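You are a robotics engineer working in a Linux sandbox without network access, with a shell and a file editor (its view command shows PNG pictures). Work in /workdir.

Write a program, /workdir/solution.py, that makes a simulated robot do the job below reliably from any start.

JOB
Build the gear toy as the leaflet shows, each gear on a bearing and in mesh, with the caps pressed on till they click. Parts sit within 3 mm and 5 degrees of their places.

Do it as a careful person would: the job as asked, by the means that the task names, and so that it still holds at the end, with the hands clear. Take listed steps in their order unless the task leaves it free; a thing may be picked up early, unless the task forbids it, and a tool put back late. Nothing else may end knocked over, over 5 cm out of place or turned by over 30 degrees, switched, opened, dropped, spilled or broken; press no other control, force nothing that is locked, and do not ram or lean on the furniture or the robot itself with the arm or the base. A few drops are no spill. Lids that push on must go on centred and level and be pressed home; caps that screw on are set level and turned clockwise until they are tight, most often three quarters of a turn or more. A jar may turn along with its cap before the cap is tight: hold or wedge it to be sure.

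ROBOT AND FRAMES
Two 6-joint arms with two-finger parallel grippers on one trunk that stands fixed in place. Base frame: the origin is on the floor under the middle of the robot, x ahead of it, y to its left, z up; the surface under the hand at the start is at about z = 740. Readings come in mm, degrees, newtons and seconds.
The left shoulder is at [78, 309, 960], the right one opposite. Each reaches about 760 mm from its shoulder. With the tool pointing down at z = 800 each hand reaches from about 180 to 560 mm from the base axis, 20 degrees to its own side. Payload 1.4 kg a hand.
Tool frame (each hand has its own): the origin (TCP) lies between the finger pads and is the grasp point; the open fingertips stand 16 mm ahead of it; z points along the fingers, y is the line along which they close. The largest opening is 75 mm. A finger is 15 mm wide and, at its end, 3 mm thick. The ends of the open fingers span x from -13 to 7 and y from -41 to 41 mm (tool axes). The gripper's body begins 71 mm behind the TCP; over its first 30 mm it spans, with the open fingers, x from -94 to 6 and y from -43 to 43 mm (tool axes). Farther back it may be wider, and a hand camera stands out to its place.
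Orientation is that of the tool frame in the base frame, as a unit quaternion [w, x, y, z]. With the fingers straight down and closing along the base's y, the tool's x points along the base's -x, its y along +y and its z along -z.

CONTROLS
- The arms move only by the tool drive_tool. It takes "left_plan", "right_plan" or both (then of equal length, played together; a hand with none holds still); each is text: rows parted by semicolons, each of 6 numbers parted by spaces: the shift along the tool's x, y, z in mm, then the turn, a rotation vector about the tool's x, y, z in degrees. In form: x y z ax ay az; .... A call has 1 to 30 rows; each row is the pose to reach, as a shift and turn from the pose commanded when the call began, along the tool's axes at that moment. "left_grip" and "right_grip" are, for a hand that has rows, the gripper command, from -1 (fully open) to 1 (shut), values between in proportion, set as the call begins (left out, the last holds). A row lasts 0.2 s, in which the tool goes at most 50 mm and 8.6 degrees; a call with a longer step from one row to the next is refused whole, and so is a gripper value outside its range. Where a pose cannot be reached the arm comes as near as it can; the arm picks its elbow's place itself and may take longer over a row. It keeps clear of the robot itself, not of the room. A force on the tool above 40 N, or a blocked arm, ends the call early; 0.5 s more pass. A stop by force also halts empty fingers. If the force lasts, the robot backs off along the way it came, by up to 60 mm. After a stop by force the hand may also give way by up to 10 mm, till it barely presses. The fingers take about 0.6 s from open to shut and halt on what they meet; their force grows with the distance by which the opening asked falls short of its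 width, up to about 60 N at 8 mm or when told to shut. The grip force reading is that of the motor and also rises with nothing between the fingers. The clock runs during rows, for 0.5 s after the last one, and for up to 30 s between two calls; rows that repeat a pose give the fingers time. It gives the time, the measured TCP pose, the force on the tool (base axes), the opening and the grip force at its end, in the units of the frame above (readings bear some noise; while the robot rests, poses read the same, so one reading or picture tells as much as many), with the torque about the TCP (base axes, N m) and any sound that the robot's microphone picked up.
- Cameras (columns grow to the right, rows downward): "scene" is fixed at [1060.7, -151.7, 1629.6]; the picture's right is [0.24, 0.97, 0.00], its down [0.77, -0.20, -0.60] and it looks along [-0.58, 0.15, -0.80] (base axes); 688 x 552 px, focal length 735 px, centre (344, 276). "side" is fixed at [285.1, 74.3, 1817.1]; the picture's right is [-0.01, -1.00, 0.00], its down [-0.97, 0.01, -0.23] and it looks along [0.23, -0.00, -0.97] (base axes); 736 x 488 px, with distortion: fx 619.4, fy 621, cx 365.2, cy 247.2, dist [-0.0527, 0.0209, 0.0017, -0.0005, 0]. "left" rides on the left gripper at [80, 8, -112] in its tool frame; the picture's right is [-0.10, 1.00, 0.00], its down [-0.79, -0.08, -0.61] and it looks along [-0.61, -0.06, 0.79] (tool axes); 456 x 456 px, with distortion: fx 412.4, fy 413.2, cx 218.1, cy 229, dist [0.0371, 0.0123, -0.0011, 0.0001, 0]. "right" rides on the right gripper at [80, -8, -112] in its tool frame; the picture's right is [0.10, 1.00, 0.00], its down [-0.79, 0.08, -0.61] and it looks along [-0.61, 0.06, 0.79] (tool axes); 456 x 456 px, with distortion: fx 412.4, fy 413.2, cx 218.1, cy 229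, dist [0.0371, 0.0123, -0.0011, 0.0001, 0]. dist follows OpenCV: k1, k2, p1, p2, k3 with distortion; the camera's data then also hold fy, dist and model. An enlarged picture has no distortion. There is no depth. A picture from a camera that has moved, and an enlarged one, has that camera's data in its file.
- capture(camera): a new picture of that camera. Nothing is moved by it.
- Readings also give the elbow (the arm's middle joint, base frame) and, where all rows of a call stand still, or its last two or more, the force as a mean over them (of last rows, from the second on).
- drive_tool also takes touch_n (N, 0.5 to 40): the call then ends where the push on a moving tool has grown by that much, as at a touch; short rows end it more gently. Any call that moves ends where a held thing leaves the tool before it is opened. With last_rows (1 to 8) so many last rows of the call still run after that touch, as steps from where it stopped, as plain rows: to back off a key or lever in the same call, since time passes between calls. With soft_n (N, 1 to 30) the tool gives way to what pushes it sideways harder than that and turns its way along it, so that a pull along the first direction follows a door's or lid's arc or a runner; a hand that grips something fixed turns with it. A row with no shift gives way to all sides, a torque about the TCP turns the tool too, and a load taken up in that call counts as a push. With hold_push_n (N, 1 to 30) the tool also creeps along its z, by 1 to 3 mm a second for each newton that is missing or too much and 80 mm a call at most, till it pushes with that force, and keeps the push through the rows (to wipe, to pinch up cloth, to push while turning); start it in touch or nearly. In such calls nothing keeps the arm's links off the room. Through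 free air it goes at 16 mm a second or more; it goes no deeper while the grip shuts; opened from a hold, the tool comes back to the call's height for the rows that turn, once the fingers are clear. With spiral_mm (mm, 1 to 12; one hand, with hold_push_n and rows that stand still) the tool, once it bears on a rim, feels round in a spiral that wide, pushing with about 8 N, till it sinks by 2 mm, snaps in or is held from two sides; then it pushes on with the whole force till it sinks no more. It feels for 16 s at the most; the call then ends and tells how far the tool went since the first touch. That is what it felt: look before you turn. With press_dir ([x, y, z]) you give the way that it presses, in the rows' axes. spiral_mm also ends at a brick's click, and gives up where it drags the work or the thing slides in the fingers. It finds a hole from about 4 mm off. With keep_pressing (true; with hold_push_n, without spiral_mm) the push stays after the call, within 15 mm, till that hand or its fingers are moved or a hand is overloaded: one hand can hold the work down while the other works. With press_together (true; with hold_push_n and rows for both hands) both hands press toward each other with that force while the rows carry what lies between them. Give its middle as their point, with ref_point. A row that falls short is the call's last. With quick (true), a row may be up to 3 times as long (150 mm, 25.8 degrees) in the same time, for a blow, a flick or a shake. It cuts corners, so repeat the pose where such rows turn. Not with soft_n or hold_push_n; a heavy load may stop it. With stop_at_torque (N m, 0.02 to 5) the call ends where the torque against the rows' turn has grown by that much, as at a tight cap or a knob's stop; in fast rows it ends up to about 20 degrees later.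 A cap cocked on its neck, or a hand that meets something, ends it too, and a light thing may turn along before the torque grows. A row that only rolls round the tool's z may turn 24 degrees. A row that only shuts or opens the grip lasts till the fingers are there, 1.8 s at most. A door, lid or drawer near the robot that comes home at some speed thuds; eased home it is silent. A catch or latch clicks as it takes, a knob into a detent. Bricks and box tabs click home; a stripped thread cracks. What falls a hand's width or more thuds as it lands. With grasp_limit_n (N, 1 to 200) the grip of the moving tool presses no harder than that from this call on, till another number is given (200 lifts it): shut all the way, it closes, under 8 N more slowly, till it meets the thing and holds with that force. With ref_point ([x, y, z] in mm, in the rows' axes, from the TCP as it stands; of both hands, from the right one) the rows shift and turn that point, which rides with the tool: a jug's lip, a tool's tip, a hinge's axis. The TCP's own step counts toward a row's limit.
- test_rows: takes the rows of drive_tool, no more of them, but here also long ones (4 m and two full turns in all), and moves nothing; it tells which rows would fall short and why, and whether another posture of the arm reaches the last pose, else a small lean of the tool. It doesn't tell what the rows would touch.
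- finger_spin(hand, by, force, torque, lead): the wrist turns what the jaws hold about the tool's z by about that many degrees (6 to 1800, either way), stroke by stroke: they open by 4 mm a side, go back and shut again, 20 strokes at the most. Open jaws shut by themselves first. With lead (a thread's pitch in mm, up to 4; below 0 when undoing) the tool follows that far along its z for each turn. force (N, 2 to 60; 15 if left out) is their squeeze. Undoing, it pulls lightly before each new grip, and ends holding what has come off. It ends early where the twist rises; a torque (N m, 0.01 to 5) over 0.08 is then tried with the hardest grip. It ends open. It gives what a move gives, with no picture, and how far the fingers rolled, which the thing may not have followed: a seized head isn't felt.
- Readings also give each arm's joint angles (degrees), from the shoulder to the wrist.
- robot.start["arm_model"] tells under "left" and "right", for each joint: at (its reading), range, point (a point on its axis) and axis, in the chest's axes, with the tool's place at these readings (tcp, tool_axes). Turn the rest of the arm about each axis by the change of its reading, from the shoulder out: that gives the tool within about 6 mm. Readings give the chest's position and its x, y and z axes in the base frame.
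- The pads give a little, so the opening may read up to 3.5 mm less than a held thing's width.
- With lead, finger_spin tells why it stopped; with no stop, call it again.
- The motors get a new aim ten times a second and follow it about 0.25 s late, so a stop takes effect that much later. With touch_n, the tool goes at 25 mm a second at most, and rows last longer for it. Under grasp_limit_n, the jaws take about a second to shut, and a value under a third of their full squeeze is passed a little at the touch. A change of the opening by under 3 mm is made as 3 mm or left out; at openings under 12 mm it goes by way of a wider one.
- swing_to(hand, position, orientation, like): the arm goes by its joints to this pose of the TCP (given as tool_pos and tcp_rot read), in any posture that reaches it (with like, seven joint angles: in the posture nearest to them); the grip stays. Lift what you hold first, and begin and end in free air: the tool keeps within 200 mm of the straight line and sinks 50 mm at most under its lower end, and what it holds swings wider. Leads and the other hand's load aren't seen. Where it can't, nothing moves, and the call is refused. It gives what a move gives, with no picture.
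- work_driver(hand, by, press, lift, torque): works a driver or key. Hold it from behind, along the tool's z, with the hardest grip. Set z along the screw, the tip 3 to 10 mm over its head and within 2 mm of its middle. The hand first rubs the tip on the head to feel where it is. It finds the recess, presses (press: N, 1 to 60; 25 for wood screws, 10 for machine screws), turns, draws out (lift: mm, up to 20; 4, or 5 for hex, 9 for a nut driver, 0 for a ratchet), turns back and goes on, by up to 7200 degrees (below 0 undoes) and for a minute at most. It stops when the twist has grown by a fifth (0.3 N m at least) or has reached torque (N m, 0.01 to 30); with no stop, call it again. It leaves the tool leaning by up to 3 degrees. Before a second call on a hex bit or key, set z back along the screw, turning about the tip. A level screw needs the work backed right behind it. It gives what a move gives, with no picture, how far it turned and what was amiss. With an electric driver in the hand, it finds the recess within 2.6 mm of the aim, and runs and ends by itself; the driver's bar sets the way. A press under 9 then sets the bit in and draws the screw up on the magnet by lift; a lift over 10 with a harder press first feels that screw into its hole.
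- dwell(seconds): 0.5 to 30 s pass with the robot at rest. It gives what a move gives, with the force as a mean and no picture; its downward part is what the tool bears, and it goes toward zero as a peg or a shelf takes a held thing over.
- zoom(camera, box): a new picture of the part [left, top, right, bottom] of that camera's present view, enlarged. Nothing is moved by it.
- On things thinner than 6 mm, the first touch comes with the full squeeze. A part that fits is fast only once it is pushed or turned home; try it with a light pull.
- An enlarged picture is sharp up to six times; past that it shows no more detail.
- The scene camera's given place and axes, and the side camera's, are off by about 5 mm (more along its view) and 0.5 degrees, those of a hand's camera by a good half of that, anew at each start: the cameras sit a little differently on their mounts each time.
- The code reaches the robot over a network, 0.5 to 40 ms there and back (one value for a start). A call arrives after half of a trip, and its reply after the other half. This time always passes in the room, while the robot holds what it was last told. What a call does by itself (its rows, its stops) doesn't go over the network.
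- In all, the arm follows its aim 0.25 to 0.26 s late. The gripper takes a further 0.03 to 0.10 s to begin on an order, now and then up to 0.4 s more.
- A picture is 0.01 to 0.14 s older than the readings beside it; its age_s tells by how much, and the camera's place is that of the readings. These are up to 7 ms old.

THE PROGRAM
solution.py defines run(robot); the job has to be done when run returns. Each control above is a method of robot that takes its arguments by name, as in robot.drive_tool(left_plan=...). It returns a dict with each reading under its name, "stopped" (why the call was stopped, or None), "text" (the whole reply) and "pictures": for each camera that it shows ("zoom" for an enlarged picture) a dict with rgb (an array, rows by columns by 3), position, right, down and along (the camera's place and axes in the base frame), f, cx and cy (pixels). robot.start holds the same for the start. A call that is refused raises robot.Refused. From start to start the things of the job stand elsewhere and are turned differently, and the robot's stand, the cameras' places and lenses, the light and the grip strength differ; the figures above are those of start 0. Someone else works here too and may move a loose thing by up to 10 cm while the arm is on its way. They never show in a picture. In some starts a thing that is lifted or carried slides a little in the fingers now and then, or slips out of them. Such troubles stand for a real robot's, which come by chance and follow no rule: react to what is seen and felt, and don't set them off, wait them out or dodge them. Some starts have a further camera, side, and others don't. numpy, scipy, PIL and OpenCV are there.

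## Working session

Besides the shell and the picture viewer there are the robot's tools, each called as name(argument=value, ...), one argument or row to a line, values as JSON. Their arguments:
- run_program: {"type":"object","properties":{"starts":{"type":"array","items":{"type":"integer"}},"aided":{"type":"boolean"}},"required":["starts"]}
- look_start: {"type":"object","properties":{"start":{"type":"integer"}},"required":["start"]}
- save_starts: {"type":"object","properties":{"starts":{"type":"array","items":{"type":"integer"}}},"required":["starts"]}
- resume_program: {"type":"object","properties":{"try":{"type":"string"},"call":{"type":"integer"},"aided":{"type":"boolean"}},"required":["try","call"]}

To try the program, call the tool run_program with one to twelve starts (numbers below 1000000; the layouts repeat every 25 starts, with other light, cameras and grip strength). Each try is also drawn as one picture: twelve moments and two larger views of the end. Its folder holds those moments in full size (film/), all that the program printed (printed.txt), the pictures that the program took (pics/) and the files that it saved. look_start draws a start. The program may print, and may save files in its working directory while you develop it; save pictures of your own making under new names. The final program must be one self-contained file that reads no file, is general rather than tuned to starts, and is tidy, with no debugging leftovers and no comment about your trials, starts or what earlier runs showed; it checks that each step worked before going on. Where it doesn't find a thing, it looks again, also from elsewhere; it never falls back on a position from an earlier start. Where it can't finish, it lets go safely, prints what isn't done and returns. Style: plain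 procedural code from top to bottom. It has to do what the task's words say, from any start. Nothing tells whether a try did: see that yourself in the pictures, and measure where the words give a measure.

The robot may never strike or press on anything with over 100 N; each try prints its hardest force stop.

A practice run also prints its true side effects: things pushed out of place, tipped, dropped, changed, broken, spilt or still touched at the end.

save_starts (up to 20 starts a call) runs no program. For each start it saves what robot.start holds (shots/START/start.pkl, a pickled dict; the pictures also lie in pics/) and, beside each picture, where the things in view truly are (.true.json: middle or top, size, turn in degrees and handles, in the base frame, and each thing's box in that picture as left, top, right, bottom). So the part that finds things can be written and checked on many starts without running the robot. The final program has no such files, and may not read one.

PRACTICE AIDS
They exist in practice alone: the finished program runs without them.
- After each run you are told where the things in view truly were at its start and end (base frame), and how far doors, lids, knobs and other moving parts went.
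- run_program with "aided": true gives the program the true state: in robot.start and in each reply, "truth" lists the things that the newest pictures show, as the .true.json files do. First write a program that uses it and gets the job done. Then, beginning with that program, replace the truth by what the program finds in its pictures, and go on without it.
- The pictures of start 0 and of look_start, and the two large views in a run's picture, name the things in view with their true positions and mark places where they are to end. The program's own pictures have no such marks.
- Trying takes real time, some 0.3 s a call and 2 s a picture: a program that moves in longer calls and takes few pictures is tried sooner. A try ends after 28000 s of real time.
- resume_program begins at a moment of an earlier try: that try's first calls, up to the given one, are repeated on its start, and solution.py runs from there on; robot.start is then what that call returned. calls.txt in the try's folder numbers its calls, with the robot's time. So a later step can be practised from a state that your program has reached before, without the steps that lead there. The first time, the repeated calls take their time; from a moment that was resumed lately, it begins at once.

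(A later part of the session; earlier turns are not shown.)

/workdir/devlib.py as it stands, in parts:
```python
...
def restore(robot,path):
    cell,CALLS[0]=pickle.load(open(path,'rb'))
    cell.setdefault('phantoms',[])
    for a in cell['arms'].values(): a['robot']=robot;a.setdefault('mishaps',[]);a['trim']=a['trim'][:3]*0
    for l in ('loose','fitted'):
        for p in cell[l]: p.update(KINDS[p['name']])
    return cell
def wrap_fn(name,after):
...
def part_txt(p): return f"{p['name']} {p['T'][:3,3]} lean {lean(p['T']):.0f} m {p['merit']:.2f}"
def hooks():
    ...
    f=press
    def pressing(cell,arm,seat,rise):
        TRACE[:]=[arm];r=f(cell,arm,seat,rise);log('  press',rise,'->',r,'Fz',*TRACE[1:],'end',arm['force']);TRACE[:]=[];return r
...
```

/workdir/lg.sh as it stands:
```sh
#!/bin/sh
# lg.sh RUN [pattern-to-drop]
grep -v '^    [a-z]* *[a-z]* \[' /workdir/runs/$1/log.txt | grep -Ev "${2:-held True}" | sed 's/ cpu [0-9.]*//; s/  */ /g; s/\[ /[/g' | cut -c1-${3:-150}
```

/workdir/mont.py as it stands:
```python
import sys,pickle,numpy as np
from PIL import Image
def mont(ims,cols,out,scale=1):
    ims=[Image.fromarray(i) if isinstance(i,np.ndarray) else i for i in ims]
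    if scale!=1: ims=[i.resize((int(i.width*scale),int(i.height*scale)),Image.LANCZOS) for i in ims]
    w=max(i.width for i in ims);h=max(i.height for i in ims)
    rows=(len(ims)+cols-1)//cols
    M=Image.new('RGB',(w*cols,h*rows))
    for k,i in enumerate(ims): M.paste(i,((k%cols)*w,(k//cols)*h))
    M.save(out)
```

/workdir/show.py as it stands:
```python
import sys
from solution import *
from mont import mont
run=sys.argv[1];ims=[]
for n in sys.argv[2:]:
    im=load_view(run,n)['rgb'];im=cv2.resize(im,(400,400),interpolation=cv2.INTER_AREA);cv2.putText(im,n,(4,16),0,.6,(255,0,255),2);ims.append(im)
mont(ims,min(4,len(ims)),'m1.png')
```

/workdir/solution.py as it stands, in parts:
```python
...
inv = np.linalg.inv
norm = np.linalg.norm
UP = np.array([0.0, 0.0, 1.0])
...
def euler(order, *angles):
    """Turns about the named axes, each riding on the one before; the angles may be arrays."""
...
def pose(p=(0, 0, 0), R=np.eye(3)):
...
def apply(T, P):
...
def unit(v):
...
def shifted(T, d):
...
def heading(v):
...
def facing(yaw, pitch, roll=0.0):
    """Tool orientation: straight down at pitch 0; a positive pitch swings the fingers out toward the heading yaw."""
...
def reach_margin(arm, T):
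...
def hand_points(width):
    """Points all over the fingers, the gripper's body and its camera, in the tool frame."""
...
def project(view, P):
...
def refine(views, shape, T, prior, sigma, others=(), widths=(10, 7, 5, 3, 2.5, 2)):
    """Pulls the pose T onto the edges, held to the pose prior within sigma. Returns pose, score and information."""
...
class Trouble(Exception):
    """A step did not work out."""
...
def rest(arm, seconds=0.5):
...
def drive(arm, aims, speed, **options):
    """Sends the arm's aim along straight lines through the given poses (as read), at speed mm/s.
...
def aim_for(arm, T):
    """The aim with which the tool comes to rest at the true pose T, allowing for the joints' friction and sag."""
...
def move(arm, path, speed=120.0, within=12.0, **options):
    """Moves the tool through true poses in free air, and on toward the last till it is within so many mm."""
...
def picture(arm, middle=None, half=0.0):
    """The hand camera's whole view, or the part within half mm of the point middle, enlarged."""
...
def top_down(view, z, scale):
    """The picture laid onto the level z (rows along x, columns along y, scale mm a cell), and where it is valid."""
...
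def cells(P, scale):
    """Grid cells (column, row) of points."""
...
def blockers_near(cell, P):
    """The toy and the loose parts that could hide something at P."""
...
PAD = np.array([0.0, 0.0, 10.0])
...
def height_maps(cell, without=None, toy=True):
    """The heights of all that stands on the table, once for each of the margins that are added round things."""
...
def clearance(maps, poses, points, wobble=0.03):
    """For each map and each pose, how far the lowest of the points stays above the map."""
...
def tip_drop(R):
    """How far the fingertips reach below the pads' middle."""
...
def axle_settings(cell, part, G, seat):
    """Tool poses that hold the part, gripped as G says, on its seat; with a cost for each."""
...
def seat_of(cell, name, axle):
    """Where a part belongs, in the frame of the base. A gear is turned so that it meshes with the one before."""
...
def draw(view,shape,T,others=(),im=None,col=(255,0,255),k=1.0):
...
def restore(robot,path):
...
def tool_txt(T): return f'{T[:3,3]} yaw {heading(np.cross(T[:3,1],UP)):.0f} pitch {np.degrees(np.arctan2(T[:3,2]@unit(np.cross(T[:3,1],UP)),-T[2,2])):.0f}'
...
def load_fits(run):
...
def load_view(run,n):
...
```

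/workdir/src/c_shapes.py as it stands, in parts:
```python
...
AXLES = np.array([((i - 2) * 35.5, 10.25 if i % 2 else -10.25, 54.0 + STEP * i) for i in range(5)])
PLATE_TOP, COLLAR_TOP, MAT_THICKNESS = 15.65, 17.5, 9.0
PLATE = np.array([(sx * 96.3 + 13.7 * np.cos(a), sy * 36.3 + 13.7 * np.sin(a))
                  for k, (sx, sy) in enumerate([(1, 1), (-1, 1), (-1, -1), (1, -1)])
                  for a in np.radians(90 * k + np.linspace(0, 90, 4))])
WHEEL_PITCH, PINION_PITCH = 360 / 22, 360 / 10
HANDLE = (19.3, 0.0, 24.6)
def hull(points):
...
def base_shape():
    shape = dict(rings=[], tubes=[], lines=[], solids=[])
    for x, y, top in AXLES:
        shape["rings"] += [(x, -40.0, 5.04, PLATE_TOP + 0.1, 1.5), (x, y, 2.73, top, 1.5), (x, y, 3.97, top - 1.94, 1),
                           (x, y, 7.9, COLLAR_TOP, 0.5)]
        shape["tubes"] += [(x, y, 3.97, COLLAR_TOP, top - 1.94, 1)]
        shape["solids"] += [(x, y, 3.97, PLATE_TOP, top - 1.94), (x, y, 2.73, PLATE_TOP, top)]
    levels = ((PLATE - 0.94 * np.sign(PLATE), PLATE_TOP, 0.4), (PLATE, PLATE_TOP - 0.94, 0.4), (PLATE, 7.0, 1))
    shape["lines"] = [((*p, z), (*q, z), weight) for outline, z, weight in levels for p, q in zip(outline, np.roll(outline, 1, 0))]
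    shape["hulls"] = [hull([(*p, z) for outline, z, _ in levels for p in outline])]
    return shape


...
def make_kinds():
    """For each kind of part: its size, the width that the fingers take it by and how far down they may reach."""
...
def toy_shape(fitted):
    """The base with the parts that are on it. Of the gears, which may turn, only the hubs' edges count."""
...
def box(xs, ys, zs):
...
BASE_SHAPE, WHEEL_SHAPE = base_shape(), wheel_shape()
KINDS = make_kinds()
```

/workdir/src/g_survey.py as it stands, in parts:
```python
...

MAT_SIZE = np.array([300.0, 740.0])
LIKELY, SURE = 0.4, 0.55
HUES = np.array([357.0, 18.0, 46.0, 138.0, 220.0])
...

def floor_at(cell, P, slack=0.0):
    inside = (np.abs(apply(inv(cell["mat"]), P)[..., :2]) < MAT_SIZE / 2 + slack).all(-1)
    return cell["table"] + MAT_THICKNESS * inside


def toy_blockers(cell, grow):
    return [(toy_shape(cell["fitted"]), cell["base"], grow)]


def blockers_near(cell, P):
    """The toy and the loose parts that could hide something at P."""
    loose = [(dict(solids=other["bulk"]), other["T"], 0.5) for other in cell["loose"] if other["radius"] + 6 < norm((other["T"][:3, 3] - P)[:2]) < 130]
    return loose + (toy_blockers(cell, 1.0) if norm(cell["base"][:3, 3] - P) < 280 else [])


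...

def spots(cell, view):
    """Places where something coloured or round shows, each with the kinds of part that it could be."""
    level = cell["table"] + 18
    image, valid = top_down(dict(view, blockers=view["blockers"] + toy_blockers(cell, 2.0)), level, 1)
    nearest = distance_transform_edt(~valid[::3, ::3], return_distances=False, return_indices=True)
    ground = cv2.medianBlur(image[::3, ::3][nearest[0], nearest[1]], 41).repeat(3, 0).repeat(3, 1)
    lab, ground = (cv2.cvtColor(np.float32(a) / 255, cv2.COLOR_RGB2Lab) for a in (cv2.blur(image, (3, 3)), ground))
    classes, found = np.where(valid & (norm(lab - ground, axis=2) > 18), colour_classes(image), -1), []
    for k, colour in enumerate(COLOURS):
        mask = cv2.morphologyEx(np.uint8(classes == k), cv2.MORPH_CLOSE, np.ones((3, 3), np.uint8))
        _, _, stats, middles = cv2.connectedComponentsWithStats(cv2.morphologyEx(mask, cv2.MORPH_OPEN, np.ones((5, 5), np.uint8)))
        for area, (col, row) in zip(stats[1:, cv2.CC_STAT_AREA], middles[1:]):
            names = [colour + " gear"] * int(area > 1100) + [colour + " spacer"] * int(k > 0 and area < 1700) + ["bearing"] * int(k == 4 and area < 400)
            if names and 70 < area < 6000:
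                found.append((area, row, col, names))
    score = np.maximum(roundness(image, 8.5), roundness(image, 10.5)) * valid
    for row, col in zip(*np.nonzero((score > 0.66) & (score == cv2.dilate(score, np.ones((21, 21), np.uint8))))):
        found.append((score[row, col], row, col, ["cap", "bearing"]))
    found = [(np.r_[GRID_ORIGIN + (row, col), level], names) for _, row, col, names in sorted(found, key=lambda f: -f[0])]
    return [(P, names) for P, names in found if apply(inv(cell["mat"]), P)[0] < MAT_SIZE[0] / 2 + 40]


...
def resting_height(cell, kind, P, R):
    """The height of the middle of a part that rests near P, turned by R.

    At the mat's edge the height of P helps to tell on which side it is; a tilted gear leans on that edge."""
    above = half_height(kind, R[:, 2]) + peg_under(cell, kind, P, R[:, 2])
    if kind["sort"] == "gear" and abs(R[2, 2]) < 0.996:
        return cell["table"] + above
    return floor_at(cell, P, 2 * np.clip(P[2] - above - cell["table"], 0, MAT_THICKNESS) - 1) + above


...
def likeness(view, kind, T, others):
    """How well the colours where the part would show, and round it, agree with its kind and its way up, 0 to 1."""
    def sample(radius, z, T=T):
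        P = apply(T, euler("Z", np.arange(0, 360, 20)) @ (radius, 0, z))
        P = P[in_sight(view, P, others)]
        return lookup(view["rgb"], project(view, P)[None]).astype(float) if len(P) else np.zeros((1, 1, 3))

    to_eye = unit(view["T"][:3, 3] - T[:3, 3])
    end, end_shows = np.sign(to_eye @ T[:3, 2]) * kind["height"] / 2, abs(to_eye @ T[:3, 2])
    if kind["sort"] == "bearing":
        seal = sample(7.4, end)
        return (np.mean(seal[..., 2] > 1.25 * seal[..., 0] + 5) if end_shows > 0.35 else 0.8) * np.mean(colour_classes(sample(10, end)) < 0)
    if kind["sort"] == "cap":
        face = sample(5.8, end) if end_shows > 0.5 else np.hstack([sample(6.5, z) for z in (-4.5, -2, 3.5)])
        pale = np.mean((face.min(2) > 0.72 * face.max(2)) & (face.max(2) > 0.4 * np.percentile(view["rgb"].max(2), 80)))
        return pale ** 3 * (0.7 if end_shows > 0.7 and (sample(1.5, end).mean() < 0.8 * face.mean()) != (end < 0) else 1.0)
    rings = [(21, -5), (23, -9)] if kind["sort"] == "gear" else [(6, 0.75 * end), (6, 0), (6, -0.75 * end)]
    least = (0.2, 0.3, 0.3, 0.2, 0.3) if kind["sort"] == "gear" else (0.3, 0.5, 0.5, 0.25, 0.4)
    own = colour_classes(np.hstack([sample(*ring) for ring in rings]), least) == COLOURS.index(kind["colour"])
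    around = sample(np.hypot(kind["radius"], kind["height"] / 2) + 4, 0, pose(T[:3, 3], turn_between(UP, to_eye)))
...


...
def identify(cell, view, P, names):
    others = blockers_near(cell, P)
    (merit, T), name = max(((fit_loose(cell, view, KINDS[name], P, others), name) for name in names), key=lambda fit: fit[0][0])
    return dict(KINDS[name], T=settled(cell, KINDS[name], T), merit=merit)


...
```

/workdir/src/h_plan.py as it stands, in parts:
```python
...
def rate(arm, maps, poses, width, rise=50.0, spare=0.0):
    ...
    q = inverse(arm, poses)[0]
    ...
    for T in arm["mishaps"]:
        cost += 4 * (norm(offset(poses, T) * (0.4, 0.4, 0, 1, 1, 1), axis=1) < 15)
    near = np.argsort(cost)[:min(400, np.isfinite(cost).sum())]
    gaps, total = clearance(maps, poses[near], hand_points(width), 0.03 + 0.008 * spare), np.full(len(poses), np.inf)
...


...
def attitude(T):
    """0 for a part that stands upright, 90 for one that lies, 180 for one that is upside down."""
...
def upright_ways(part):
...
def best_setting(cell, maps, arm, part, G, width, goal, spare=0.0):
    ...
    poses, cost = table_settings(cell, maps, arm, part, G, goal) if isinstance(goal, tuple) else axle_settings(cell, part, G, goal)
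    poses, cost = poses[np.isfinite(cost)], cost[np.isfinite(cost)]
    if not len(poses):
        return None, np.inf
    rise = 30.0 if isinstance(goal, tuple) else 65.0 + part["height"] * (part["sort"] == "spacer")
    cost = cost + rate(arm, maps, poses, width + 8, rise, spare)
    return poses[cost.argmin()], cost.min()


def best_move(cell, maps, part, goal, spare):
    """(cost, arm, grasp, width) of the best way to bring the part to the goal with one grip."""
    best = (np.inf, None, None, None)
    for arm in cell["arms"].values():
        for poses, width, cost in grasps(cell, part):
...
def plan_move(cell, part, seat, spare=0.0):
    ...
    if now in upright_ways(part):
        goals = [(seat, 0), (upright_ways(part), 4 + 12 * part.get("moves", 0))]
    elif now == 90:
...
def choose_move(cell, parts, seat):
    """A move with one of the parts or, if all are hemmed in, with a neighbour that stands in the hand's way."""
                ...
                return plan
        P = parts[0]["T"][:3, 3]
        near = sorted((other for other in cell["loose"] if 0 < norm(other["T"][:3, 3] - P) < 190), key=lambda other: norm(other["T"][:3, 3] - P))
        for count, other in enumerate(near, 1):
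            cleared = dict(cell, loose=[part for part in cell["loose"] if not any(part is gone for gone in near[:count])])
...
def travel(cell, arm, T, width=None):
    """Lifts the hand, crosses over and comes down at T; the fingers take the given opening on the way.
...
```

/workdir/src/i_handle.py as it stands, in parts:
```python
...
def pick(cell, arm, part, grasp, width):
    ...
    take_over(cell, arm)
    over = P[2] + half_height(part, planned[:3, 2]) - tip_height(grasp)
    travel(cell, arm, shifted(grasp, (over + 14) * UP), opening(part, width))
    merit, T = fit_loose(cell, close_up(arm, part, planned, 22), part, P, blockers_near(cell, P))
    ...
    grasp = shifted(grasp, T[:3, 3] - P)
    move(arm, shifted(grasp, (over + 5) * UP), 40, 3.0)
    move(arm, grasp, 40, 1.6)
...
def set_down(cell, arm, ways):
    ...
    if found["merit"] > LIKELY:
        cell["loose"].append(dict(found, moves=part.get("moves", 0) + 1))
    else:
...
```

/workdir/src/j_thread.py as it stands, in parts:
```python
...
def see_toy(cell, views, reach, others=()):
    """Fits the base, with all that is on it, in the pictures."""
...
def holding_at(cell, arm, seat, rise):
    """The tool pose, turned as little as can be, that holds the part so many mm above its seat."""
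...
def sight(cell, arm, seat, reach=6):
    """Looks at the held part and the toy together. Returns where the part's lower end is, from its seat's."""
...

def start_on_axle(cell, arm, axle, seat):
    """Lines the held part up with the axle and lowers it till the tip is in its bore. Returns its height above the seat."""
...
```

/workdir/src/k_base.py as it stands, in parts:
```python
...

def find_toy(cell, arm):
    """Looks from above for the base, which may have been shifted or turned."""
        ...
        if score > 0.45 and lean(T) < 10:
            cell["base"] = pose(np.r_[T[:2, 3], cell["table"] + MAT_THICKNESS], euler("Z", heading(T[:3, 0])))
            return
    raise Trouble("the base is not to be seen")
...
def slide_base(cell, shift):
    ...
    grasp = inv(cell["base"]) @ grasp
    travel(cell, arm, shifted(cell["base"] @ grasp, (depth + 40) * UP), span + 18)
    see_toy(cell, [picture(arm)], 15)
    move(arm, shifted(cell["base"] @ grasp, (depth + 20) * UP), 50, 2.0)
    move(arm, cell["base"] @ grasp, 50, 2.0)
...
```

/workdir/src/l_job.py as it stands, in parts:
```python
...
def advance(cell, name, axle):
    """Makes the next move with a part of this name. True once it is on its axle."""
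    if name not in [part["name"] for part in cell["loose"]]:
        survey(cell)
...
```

View /workdir/m1.png

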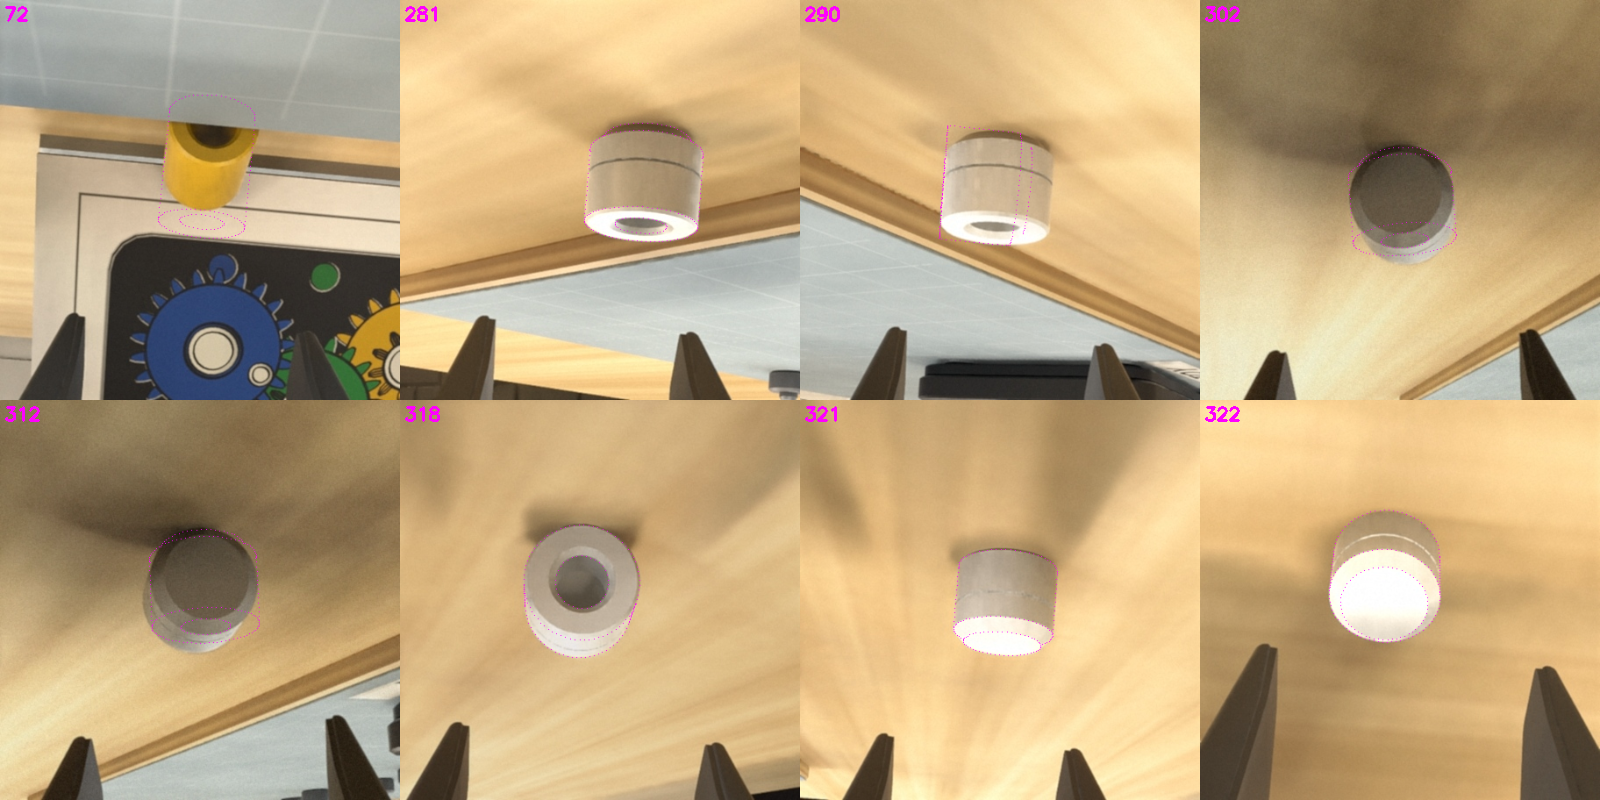

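```bash
cd /workdir && cat > t31.py <<'E'
from solution import *
cell=restore(None,'runs/035_start8/cp_4.pkl');print(cell['base'][:3,3],heading(cell['base'][:3,0]))
part=[p for p in cell['loose'] if p['sort']=='bearing'][0];seat=seat_of(cell,'bearing',0);maps=height_maps(cell,part)
print((cell['base']@seat)[:3,3],[ (p['name'],p['T'][:2,3]) for p in cell['loose'] if norm((p['T']-cell['base']@seat)[:2,3])<170])
for arm in cell['arms'].values():
  for pitch in (0,5,10,15,20,25,30,35):
    R=facing(0,pitch);tool=pose(UP*(-3.5+tip_drop(R)+0.5)-R@PAD,R);G=inv(tool)
    poses,c=axle_settings(cell,part,G,seat);poses=poses[:48];m=np.minimum(reach_margin(arm,poses),reach_margin(arm,shifted(poses,65*UP)));ok=m>7
    if ok.any():
        g=clearance(maps,poses[ok],hand_points(30),.062)[0];g0=clearance(maps,poses[ok],hand_points(30),.03)[0];k=g.argmax();P=apply(poses[ok][k],hand_points(30));col,row=cells(P,1).T;j=(P[:,2]-maps[0][row,col]).argmin()
        print(arm['hand'],pitch,ok.sum(),'best %.1f %.1f'%(g[k],g0.max()),tool_txt(poses[ok][k]),hand_points(30)[j])
    else: print(arm['hand'],pitch,'no reach')
E
python3 t31.py; ./lg.sh 035_start8 | grep -E 'BASE|TOY' | head -8;  python3 show.py 035_start8 53 54 55 56
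```

```text
[475.5  -8.4 748.1] 98.01180233882049
[495.8 -77.4 768.4] [('bearing', array([ 544.8, -171.9])), ('bearing', array([ 539.2, -210.9]))]
right 0 17 best 0.2 0.2 [495.9 -77.5 783.1] yaw -37 pitch -1 [-6.  18.2 16. ]
right 5 30 best 0.2 0.2 [495.2 -77.  783.5] yaw -37 pitch 4 [ 7.  18.2 16. ]
right 10 30 best 0.2 0.2 [494.5 -76.5 784. ] yaw -37 pitch 9 [ 7.  18.2 16. ]
right 15 29 best 0.2 0.2 [493.8 -76.  784.3] yaw -37 pitch 14 [ 7.  18.2 16. ]
right 20 28 best 0.2 0.2 [493.2 -75.5 784.5] yaw -37 pitch 19 [ 7.  18.2 16. ]
right 25 26 best 0.2 0.2 [492.5 -75.  784.5] yaw -37 pitch 24 [ 7.  18.2 16. ]
right 30 26 best 0.2 0.2 [491.9 -74.5 784.4] yaw -37 pitch 29 [ 7.  18.2 16. ]
right 35 24 best 0.2 0.2 [491.8 -73.5 784.2] yaw -44 pitch 34 [ 7.  18.2 16. ]
left 0 no reach
left 5 no reach
left 10 no reach
left 15 no reach
left 20 no reach
left 25 no reach
left 30 10 best 0.2 0.2 [491.9 -74.5 784.4] yaw -37 pitch 29 [ 7.  18.2 16. ]
left 35 12 best 0.2 0.2 [491.8 -73.5 784.2] yaw -44 pitch 34 [ 7.  18.2 16. ]
[114 126s p53] BASE [595.9 -11.2 748.3] 112.67 goal [500. 0. 748.3] mat [542. -2. 748.3]
[128 144s p55] TOY [596.1 -11. 748.3] 112.93 sc 0.43 1.00
[128 144s p55] BASE [596.1 -11. 748.3] 112.93 goal [500. 0. 748.3] mat [542. -2. 748.3]
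[140 164s p57] TOY [594.6 -12.4 748.3] 112.6 sc 0.24 0.00
[140 164s p57] BASE [594.6 -12.4 748.3] 112.6 goal [500. 0. 748.3] mat [542. -2. 748.3]
[164 198s p59] TOY [520. 9.7 748.3] 92.14 sc 0.76 0.00
[164 198s p59] BASE [520. 9.7 748.3] 92.14 goal [470. -10. 748.3] mat [542. -2. 748.3]
[183 219s p61] TOY [476. -8.9 748.3] 98.52 sc 0.17 0.00
```

View /workdir/m1.png

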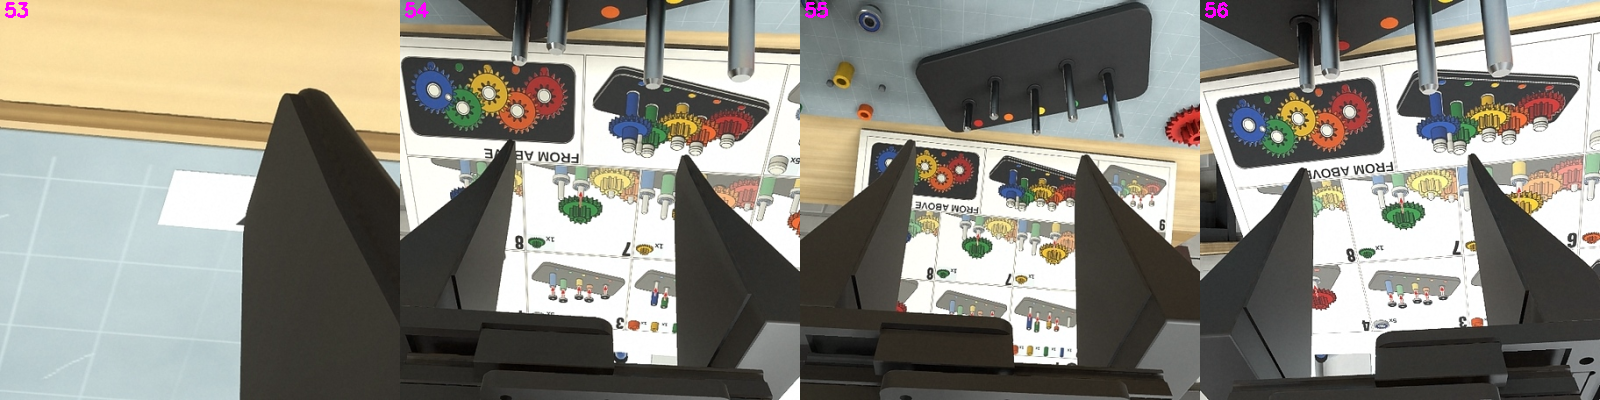

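```bash
cd /workdir && python3 - <<'E'
def sub(f,a,b,n=1):
    p='src/'+f;s=open(p).read();assert s.count(a)>=1,(f,a);open(p,'w').write(s.replace(a,b,n))
# look at the base from farther back
sub('k_base.py','''    travel(cell, arm, shifted(cell["base"] @ grasp, (depth + 40) * UP), span + 18)
    see_toy(cell, [picture(arm)], 15)
''','''    T = cell["base"] @ grasp
    travel(cell, arm, shifted(T, (depth + 55) * UP - T[:3, 2] * (150, 150, 0)), span + 18)
    see_toy(cell, [picture(arm)], 15)
    move(arm, shifted(cell["base"] @ grasp, (depth + 55) * UP), 80)
''')
sub('k_base.py','''            cell["base"] = pose(np.r_[T[:2, 3], cell["table"] + MAT_THICKNESS], euler("Z", heading(T[:3, 0])))
''','''            cell["base"] = levelled(cell, T)
''')
sub('k_base.py','''def find_toy(''','''def levelled(cell, T):
    return pose(np.r_[T[:2, 3], cell["table"] + MAT_THICKNESS], euler("Z", heading(T[:3, 0])))


def find_toy(''')
sub('l_job.py','''    if name not in [part''','''    cell["base"] = levelled(cell, cell["base"])
    if name not in [part''')
# colours in near views, the mat as something that hides
sub('g_survey.py','''        return pale ** 3 * (0.7''','''        in_hands_shade = norm(view["T"][:3, 3] - T[:3, 3]) < 230
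        return max(pale ** 3, 0.8 * in_hands_shade) * (0.7''')
sub('g_survey.py','''    """The toy and the loose parts that could hide something at P."""
    loose = [(dict(solids=other["bulk"]), other["T"], 0.5) for other in cell["loose"] if other["radius"] + 6 < norm((other["T"][:3, 3] - P)[:2]) < 130]
    return loose + (toy_blockers(cell, 1.0) if norm(cell["base"][:3, 3] - P) < 280 else [])
''','''    """The loose parts, the toy and the mat, where they could hide something at P."""
    found = [(dict(solids=other["bulk"]), other["T"], 0.5) for other in cell["loose"] if other["radius"] + 6 < norm((other["T"][:3, 3] - P)[:2]) < 130]
    if norm(cell["base"][:3, 3] - P) < 280:
        found += toy_blockers(cell, 1.0, plate=not over(cell["base"], PLATE_SIZE, P))
    if not over(cell["mat"], MAT_SIZE, P, 8):
        found.append((MAT_SHAPE, cell["mat"], -1.0))
    return found
''')
sub('g_survey.py','''def floor_at(cell, P, slack=0.0):
    inside = (np.abs(apply(inv(cell["mat"]), P)[..., :2]) < MAT_SIZE / 2 + slack).all(-1)
    return cell["table"] + MAT_THICKNESS * inside


def toy_blockers(cell, grow):
    return [(toy_shape(cell["fitted"]), cell["base"], grow)]
''','''def over(T, size, P, slack=0.0):
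    """Whether points are over the rectangle of this size that lies at T."""
    return (np.abs(apply(inv(T), P)[..., :2]) < size / 2 + slack).all(-1)


def floor_at(cell, P, z=None):
    """The height of the table, mat or plate under P. Near an edge it helps to know at what height z a thing was seen to rest."""
    floor = cell["table"]
    for T, size, step in ((cell["mat"], MAT_SIZE, MAT_THICKNESS), (cell["base"], PLATE_SIZE, PLATE_TOP)):
        floor = floor + step * over(T, size, P, 0 if z is None else 18 * np.clip((z - floor) / step, 0, 1) - 1)
    return floor


def toy_blockers(cell, grow, plate=True):
    shape = toy_shape(cell["fitted"])
    return [(shape if plate else dict(solids=shape["solids"]), cell["base"], grow)]
''')
sub('g_survey.py','''    """The height of the middle of a part that rests near P, turned by R.

    At the mat's edge the height of P helps to tell on which side it is; a tilted gear leans on that edge."""
''','''    """The height of the middle of a part that rests near P, turned by R. A tilted gear leans on an edge."""
''')
sub('g_survey.py','''        return cell["table"] + above
    return floor_at(cell, P, 2 * np.clip(P[2] - above - cell["table"], 0, MAT_THICKNESS) - 1) + above
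''','''        return floor_at(cell, P + euler("Z", np.arange(0, 360, 45)) @ (30, 0, 0)).min() + above
    return floor_at(cell, P, P[2] - above) + above
''')
sub('g_survey.py','MAT_SIZE = np.array([300.0, 740.0])\n','')
sub('c_shapes.py','WHEEL_PITCH, PINION_PITCH =','PLATE_SIZE, MAT_SIZE = np.ptp(PLATE, axis=0), np.array([300.0, 740.0])\nWHEEL_PITCH, PINION_PITCH =')
sub('c_shapes.py','KINDS = make_kinds()','MAT_SHAPE = dict(hulls=[hull(box(*np.outer(MAT_SIZE, (-0.5, 0.5)), (-MAT_THICKNESS, 0)))])\nKINDS = make_kinds()')
sub('g_survey.py','''def spots(cell, view):''','''def spots(cell, view):''')
sub('g_survey.py','''    image, valid = top_down(dict(view, blockers=view["blockers"] + toy_blockers(cell, 2.0)), level, 1)''',
'''    image, valid = top_down(dict(view, blockers=view["blockers"] + toy_blockers(cell, 2.5, plate=cell["pegs"] is None)), level, 1)''')
sub('c_shapes.py','''(x, y, 2.73, PLATE_TOP, top)]''','''(x, y, 2.73, PLATE_TOP, top), (x, -40.0, 5.04, 0, PLATE_TOP)]''')
# planning
sub('h_plan.py','''            poses, cost = poses[np.isfinite(cost)], cost[np.isfinite(cost)]
            cost, tried''','''            poses, cost = poses[np.isfinite(cost)], cost[np.isfinite(cost)]
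            if spare < 0:
                ahead, higher = unit(np.cross(poses[:, :3, 1], UP)), min(part["height"], 2 * part["radius"]) / 5 * UP
                poses = np.concatenate([shifted(poses, d + z) for d in (0 * ahead, -4 * ahead, 4 * ahead) for z in (0, higher)])
                cost = np.add.outer((0, 1, 2, 3, 2, 3), cost).ravel()
            cost, tried''')
sub('h_plan.py','''"""(cost, arm, grasp, width) of the best way to bring the part to the goal with one grip."""''','''"""(cost, arm, grasp, width) of the best way to bring the part to the goal with one grip.

    With less than nothing to spare, grasps that are shallow or off the middle count too."""''')
sub('h_plan.py','np.argsort(cost)[:min(400, np.isfinite(cost).sum())]','np.argsort(cost)[:min(400 if spare >= 0 else 5000, np.isfinite(cost).sum())]')
sub('h_plan.py','''        goals = [(seat, 0), (upright_ways(part), 4 + 12 * part.get("moves", 0))]''','''        goals = [(seat, 0), (upright_ways(part), (4, 16, np.inf)[min(part["moves"], 2)])]''')
sub('h_plan.py','''        P = parts[0]["T"][:3, 3]
        near = sorted((other for other in cell["loose"] if 0 < norm(other["T"][:3, 3] - P) < 190), key=lambda other: norm(other["T"][:3, 3] - P))
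''','''        places = np.array([parts[0]["T"], cell["base"] @ seat])[:, :2, 3]
        distances = [norm(other["T"][:2, 3] - places, axis=1).min() for other in cell["loose"]]
        near = [cell["loose"][k] for k in np.argsort(distances) if 0 < distances[k] < 190]
''')
sub('g_survey.py','merit=merit)','merit=merit, moves=0)')
sub('i_handle.py','moves=part.get("moves", 0) + 1','moves=part["moves"] + 1 if attitude(found["T"]) == attitude(part["T"]) else 1')
# threading
s=open('src/j_thread.py').read()
a=s.index('def start_on_axle');b=s.index('def press')
s=s[:a]+'''def line_up(cell, arm, seat, rise):
    """Brings the held part to so many mm straight above the seat, from above."""
    for within in (1.2, 1.2, 1.4, 1.7, 2.0):
        move(arm, holding_at(cell, arm, seat, rise + 6), 50, 3.0)
        target = holding_at(cell, arm, seat, rise)
        move(arm, target, 40, 2.0)
        if norm(sight(cell, arm, seat)[:2]) < within:
            return
        arm["trim"] = arm["trim"] + 0.5 * (target - arm["tool"])[:3, 3]


def start_on_axle(cell, arm, axle, seat):
    """Lowers the held part till the axle's tip is in its bore. Returns its height above the seat.

    The camera judges worst along its line of sight, so after a miss the part is tried nearer and farther."""
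    part = arm["held"]
    to_tip = AXLES[axle, 2] - (seat[2, 3] - part["height"] / 2) - 5 * (part["sort"] == "gear")
    away = unit((inv(cell["base"]) @ arm["tool"] @ arm["mount"])[:3, 2] * (1, 1, 0))
    for farther in (0, 0, -1.4, 1.4, -2.8, 2.8):
        aim = shifted(seat, farther * away)
        line_up(cell, arm, aim, to_tip + 3)
        arm["idle_force"], base = arm["force"], cell["base"]
        drive(arm, [aim_for(arm, holding_at(cell, arm, aim, to_tip - 7))], 20)
        miss = sight(cell, arm, seat)
        cell["base"] = base
        if norm(miss[:2]) < 4.5 and miss[2] < to_tip - (1.5 if part["sort"] == "bearing" else 4):
            return miss[2]
    raise Trouble("the %s does not go onto its axle" % part["name"])


'''+s[b:]
open('src/j_thread.py','w').write(s)
s=open('devlib.py').read();s=s.replace("for p in cell[l]: p.update(KINDS[p['name']])\n    return cell","for p in cell[l]: p.update(KINDS[p['name']]);p.setdefault('moves',0)\n    return cell");open('devlib.py','w').write(s)
E
grep -n 'over = \|over + \|over_toy' src/*.py | head; sed -i 's/    over = P\[2\] + half_height/    to_top = P[2] + half_height/; s/(over + 14)/(to_top + 14)/; s/(over + 5)/(to_top + 5)/' src/i_handle.py
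./build.sh devlib.py full.py; python3 t30.py 035_start4 72 281 290 302 312 321; cat > t25.py <<'E'
from solution import *
cell=restore(None,'runs/035_start0/cp_reach.pkl');part=[p for p in cell['loose'] if p['name']=='yellow spacer'][0];print(part_txt(part))
t=time.time();r=choose_move(cell,[part],seat_of(cell,'yellow spacer',2));print(r and (part_txt(r[0]),r[1]['hand'],tool_txt(r[2])),time.time()-t)
cell=restore(None,'runs/035_start8/cp_4.pkl');cell['base']=levelled(cell,cell['base']);parts=[p for p in cell['loose'] if p['name']=='bearing']
r=choose_move(cell,parts,seat_of(cell,'bearing',0));print(r and (part_txt(r[0]),r[1]['hand'],tool_txt(r[2]),type(r[4])))
E
python3 t25.py; ./lg.sh 035_start11 | sed -n '/PLAN yellow/,/TROUBLE/p' | grep sight | awk '{print $5,$6,$7}' | tr '\n' ' '
```

```text
src/i_handle.py:60:    over = P[2] + half_height(part, planned[:3, 2]) - tip_height(grasp)
src/i_handle.py:61:    travel(cell, arm, shifted(grasp, (over + 14) * UP), opening(part, width))
src/i_handle.py:73:    move(arm, shifted(grasp, (over + 5) * UP), 40, 3.0)
src/j_thread.py:136:    over_toy = cell["base"][2, 3] + AXLES[-1, 2] + 20 - (T @ part["G"])[2, 3] + part["height"] / 2
src/j_thread.py:137:    travel(cell, arm, shifted(T, over_toy * UP))
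72 yellow spacer merit 0.22 score 0.23 like 0.96 [ 711.9 -243.1  747.9] lean 3
281 cap merit 0.59 score 0.73 like 0.80 [ 370.4 -281.3  746.1] lean 178
290 cap merit 0.59 score 0.74 like 0.80 [ 371.5 -280.8  745.3] lean 179
302 cap merit 0.65 score 0.82 like 0.80 [327.4 -33.8 745.6] lean 90
312 cap merit 0.62 score 0.79 like 0.80 [328.1 -33.6 745.7] lean 90
321 cap merit 0.65 score 0.81 like 0.80 [319.8   7.5 747.8] lean 1
yellow spacer [395.4 -22.5 760.2] lean 1 m 0.98
('yellow spacer [395.4 -22.5 760.2] lean 1 m 0.98', 'right', '[389.7 -22.5 774.3] yaw 0 pitch 10') 1.2711591720581055
('bearing [ 534.9 -304.   759.9] lean 1 m 0.90', 'right', '[ 532.4 -303.3  773.2] yaw -15 pitch 15', <class 'numpy.ndarray'>)
[1.5 -4.9 101.1] [0.4 1. 64.2] [1.4 1.7 59.2] [1.2 0.7 62.2] [0.4 0.5 62.3] [1. 0.9 59.2] [0.4 0.9 61.9] [1. 0.5 59.2] [-0.3 0.7 62.6] [0.5 1. 58.8] [-0.8 -0.6 63.9] [-1.1 0.2 59.1] [0.5 -0.4 61.5] [0.4 0. 59.1] [0.8 -1.6 59.8] [1.6 -0.2 59.3] [1.4 0.1 61. [1.7 0.5 99.1] [-0.5 1. 61.1] [-0.7 0.7 50.1] [-2. 1.2 100.1] [-0.3 1.1 74.3] [0.1 0.5 62.1] [-0.2 -0.4 100.7] [0.2 -0.7 84.9] [-0.1 1. 73.3] [3.4 1.4 100.8] [0.8 3.1 40.8] [0.6 0.9 38.5] [0.5 0.5 34.3] [-2.5 -1.5 93.2] [-1. 0.3 43.1] [-1.7 -0.3 36.5] [0.5 -0.6 35.4] [0.5 0.2 33.5] [0.6 0.4 79.3] [0.8 -0.1 38.5] [0.3 0.1 33.5] [-0.6 3.8 67.1] [0.6 1.3 39.4] [0.6 -1.6 37.5] [0.1 -1.2 39.4] [0.3 -0.1 33.4] [-0.6 -1.9 53.7] [1.8 0.5 38.9] [1.2 0.5 37.2] [0.5 -0.3 32.6] [-3.7 -1. 99. [-0.7 -1.7 32.3] [-0.3 -1.1 33.6] [-0.5 -0.8 20.5] [6. 1.2 86.2] [0.4 0.5 32.4] [1.9 0. 21.6] [-2.1 -1.2 77.7] [-0.7 -1.9 33.1] [-0.7 -1.3 31.3] [1.3 -0.5 32.2] [0.1 -0.3 32.7] [-0. -0.5 22. [0.7 -1.9 63.6] [-2.1 1.2 31.5] [0.4 -1.6 32.1] [0.6 -1. 32. [-0.2 0.7 20.2] [0.6 1.4 54.8] [-1.7 -0.6 29.6] [-0.8 0. 31.9] [-1.4 -0.7 19.4] [4.9 -0.6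 75. [0.1 1.5 12.3] [-1.2 -0.6 14.4] [-0.8 -1.2 10.8] [0.4 -1.3 11.5] [-0.9 0.9 12. [0.3 0.9 1.9] [0.9 2.6 60.4] [0.4 0.1 12.8] [0.2 1. 0.8] [-3.2 -0.7 50.1] [1.2 0.1 9.7] [0.4 0.8 1.2] [-3.2 1.5 40.1] [-1.4 1.5 10.8] [1.4 0.3 9.3] [0.6 1. 10.5] [-0.1 0.2 1. [-3.7 -4.6 25.9] [-1. 0. 11.1] [-0.4 0.5 1.1] 
```

```bash
cd /workdir && cat > t32.py <<'E'
from solution import *
run='035_start11';R=pickle.load(open(f'runs/{run}/recs.pkl','rb'));ims=[]
for r in R:
    if r['n'][1] in (65,73) :
        v=load_view(run,r['n'][1]);k=KINDS[r['name']];T=r['T'];u=unit(T[:3,3]-v['T'][:3,3])
        for d in (-3,0,3,6):
            T2,s,_=refine([v],k['shape'],shifted(T,d*u),shifted(T,d*u),(2.5,2.5,2.5,3,3,3),widths=(7,5,3,2.5,2));print(r['n'],d,'%.2f'%s,(T2[:3,3]-T[:3,3])@u)
        im=draw(v,k['shape'],T,k=1.0);im=draw(v,toy_shape([dict(KINDS[n],seat=s) for n,s in r['fitted']]),r['base'],im=im,col=(0,255,0));ims.append(cv2.resize(im,(700,700)))
cv2.imwrite('m1.png',np.hstack(ims)[...,::-1])
run='035_start4';r=[r for r in load_fits(run) if r['n']==72][0];print(r['P'],r['cell']['mat'][:3,3],len(blockers_near(r['cell'],r['P'])))
E
python3 t32.py
```

```text
(64, 65) -3 0.35 -2.2843585810600504
(64, 65) 0 0.58 3.872312411922969
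(64, 65) 3 0.61 4.05696374275058
(64, 65) 6 0.64 4.584045140700518
(72, 73) -3 0.67 0.19436698316732517
(72, 73) 0 0.62 1.8803863126755285
(72, 73) 3 0.63 4.308957508913189
(72, 73) 6 0.63 4.485601919115062
[ 699.2 -244.5  758. ] [550.  -52.  749.6] 1
```

View /workdir/m1.png

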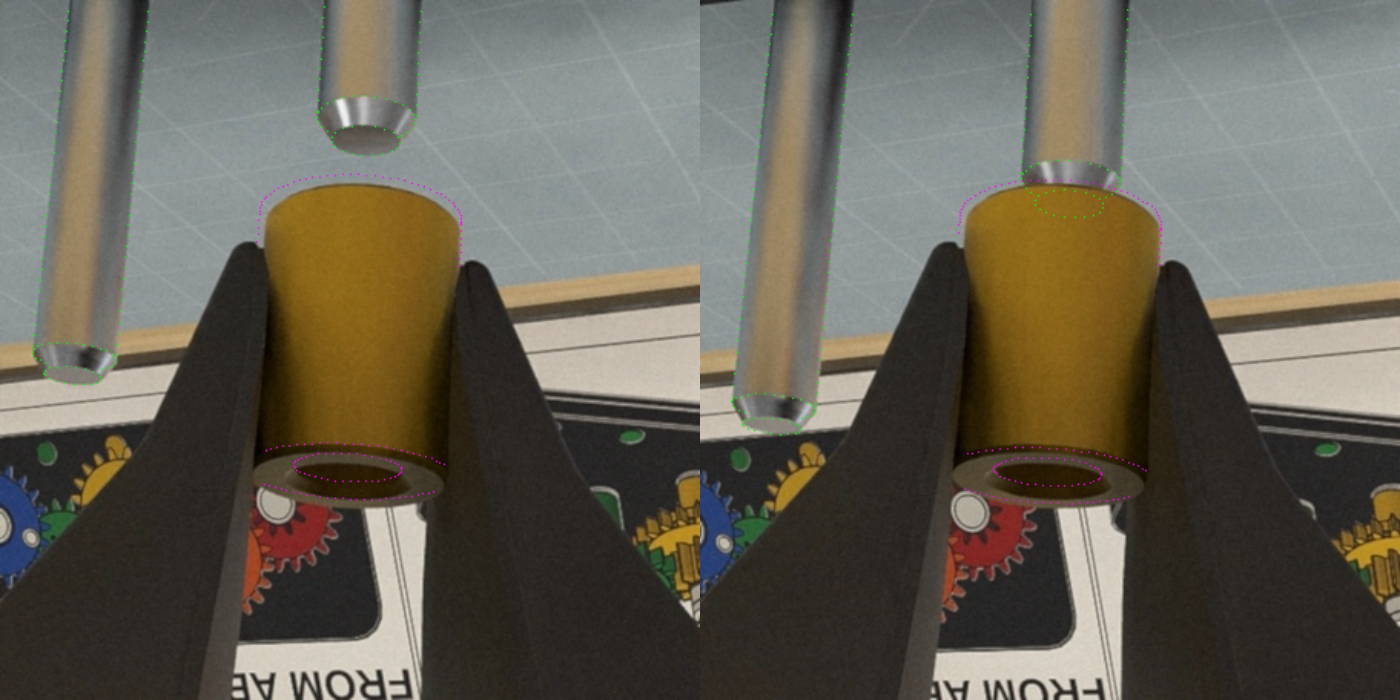

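```bash
cd /workdir && cat > t33.py <<'E'
from solution import *
ims=[]
for run in ('035_start11','035_start3','035_start10'):
  R=pickle.load(open(f'runs/{run}/recs.pkl','rb'));seen=set()
  for r in R:
    if r['kind']=='sight' and r['name'] in('yellow spacer','green spacer') and r['name'] not in seen:
        seen.add(r['name']);v=load_view(run,r['n'][1]);k=KINDS[r['name']];T=r['T'];s=np.sign(T[2,2]);P=apply(T,(0,0,s*k['height']/2));uv=project(v,P);w=11*v['f']/norm(P-v['T'][:3,3])
        M=np.array([[250/w,0,250-uv[0]*250/w],[0,250/w,170-uv[1]*250/w]]);im=cv2.warpAffine(v['rgb'],M,(500,340),flags=cv2.INTER_CUBIC);ims.append(np.uint8(255*(im/255.)**.6))
cv2.imwrite('m1.png',np.vstack([np.hstack(ims[:3]),np.hstack(ims[3:])])[...,::-1])
E
python3 t33.py; cat bundle2.py | head -40
```

```text
from recs import *
from multiprocessing import Pool
import solution as S
P0=dict(a=108.5,b=48.3,cr=13.5,ch=1.2,zt=16.,zb=5.,chb=0.0,doty=-39.64,dotr=5.22,tip=2.58,ar=3.84,cham=2.18,top=54.1,col=8.2,colz=17.1,
 sr=7.87,sd=.46,sr2=7.31,sb=4.07,sbd=.68,sh=0.,
 br=11.,bz=3.03,b1=8.91,b1z=3.56,b2=5.94,b2z=3.14,b3=4.06,b3z=3.0)
def plate(a,b,r): return np.array([(sx*(a-r)+r*np.cos(t),sy*(b-r)+r*np.sin(t)) for k,(sx,sy) in enumerate([(1,1),(-1,1),(-1,-1),(1,-1)]) for t in np.radians(90*k+np.linspace(0,90,4))])
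def shapes(p,fitted,name):
    s=dict(rings=[],tubes=[],lines=[],solids=[])
    for i in range(5):
        x,y,top=(i-2)*35.507,(10.25 if i%2 else -10.25),p['top']+11*i
        s['rings']+=[(x,p['doty'],p['dotr'],p['zt']+.1,1.5),(x,y,p['tip'],top,1.5),(x,y,p['ar'],top-p['cham'],1),(x,y,p['col'],p['colz'],.5)]
        s['tubes']+=[(x,y,p['ar'],p['colz'],top-p['cham'],1)];s['solids']+=[(x,y,p['ar'],16,top-p['cham']),(x,y,p['tip'],16,top)]
    pts=[]
    for d,z,w in((p['ch'],p['zt'],.4),(0,p['zt']-p['ch'],.4),(0,p['zb'],1)):
        o=plate(p['a']-d,p['b']-d,p['cr']-d);s['lines']+=[((*u,z),(*v,z),w) for u,v in zip(o,np.roll(o,1,0))];pts+=[(*u,z) for u in o]
    s['hulls']=[hull(pts)]
    def own(name):
        k=KINDS[name]
        if k['sort']=='spacer':
            h=k['height']/2+p['sh']
            return dict(rings=[(0,0,r,sd*(h-d),w) for sd in(-1,1) for r,d,w in((p['sr'],p['sd'],1),(p['sr2'],0,.4),(p['sb'],p['sbd'],1))],tubes=[(0,0,p['sr'],p['sd']-h,h-p['sd'],1.5)],solids=[(0,0,p['sr'],.7-h,h-.7)])
        return dict(rings=[(0,0,r,sd*z,w) for sd in(-1,1) for r,z,w in((p['br'],p['bz'],1),(p['b1'],p['b1z'],1),(p['b2'],p['b2z'],1),(p['b3'],p['b3z'],.7))],tubes=[(0,0,p['br'],-p['bz'],p['bz'],1.5)],solids=[(0,0,p['br'],-3,3)])
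    for f in fitted:
        if f['sort']=='bearing' and f['axle']==0: s['solids'].append((*f['seat'][:2,3],12,16,30));continue
        for key,items in own(f['name']).items():
            for x,y,r,*rest in items:
                hs=1 if key=='rings' else 2
                s[key].append((*f['seat'][:2,3],r,*np.add(rest[:hs],f['seat'][2,3]+p['colz']-17.1),*rest[hs:]))
    return s,own(name)
KEYS=list(P0)
def lin(args):
    r,p,width=args
    name,axle=STEPS[r['k']];sh=shapes(p,r['fitted'],name);dsh=[shapes(dict(p,**{k:p[k]+1e-4}),r['fitted'],name) for k in KEYS]
    n=len(KEYS);H=np.zeros((12+n,12+n));g=np.zeros(12+n);cost=[]
    for vi,v in enumerate(r['views']):
        for w,(T,oth) in enumerate(((r['B'],[(dict(solids=KINDS[name]['bulk']),r['T'],1.)]),(r['T'],[(sh[0],r['B'],0.)]))):
            if w and not vi: continue
            eye=v['T'][:3,3];sp=5.*max(norm(T[:3,3]-eye),60)/v['f'];e=edge_points(sh[w],apply(inv(T),eye),sp);P=apply(T,e[:,:3])
            m=(np.abs((e[:,3:6]@T[:3,:3].T*unit(P-eye)).sum(1))<.99)&in_sight(v,P,[(sh[w],T,-.12),*oth])
```

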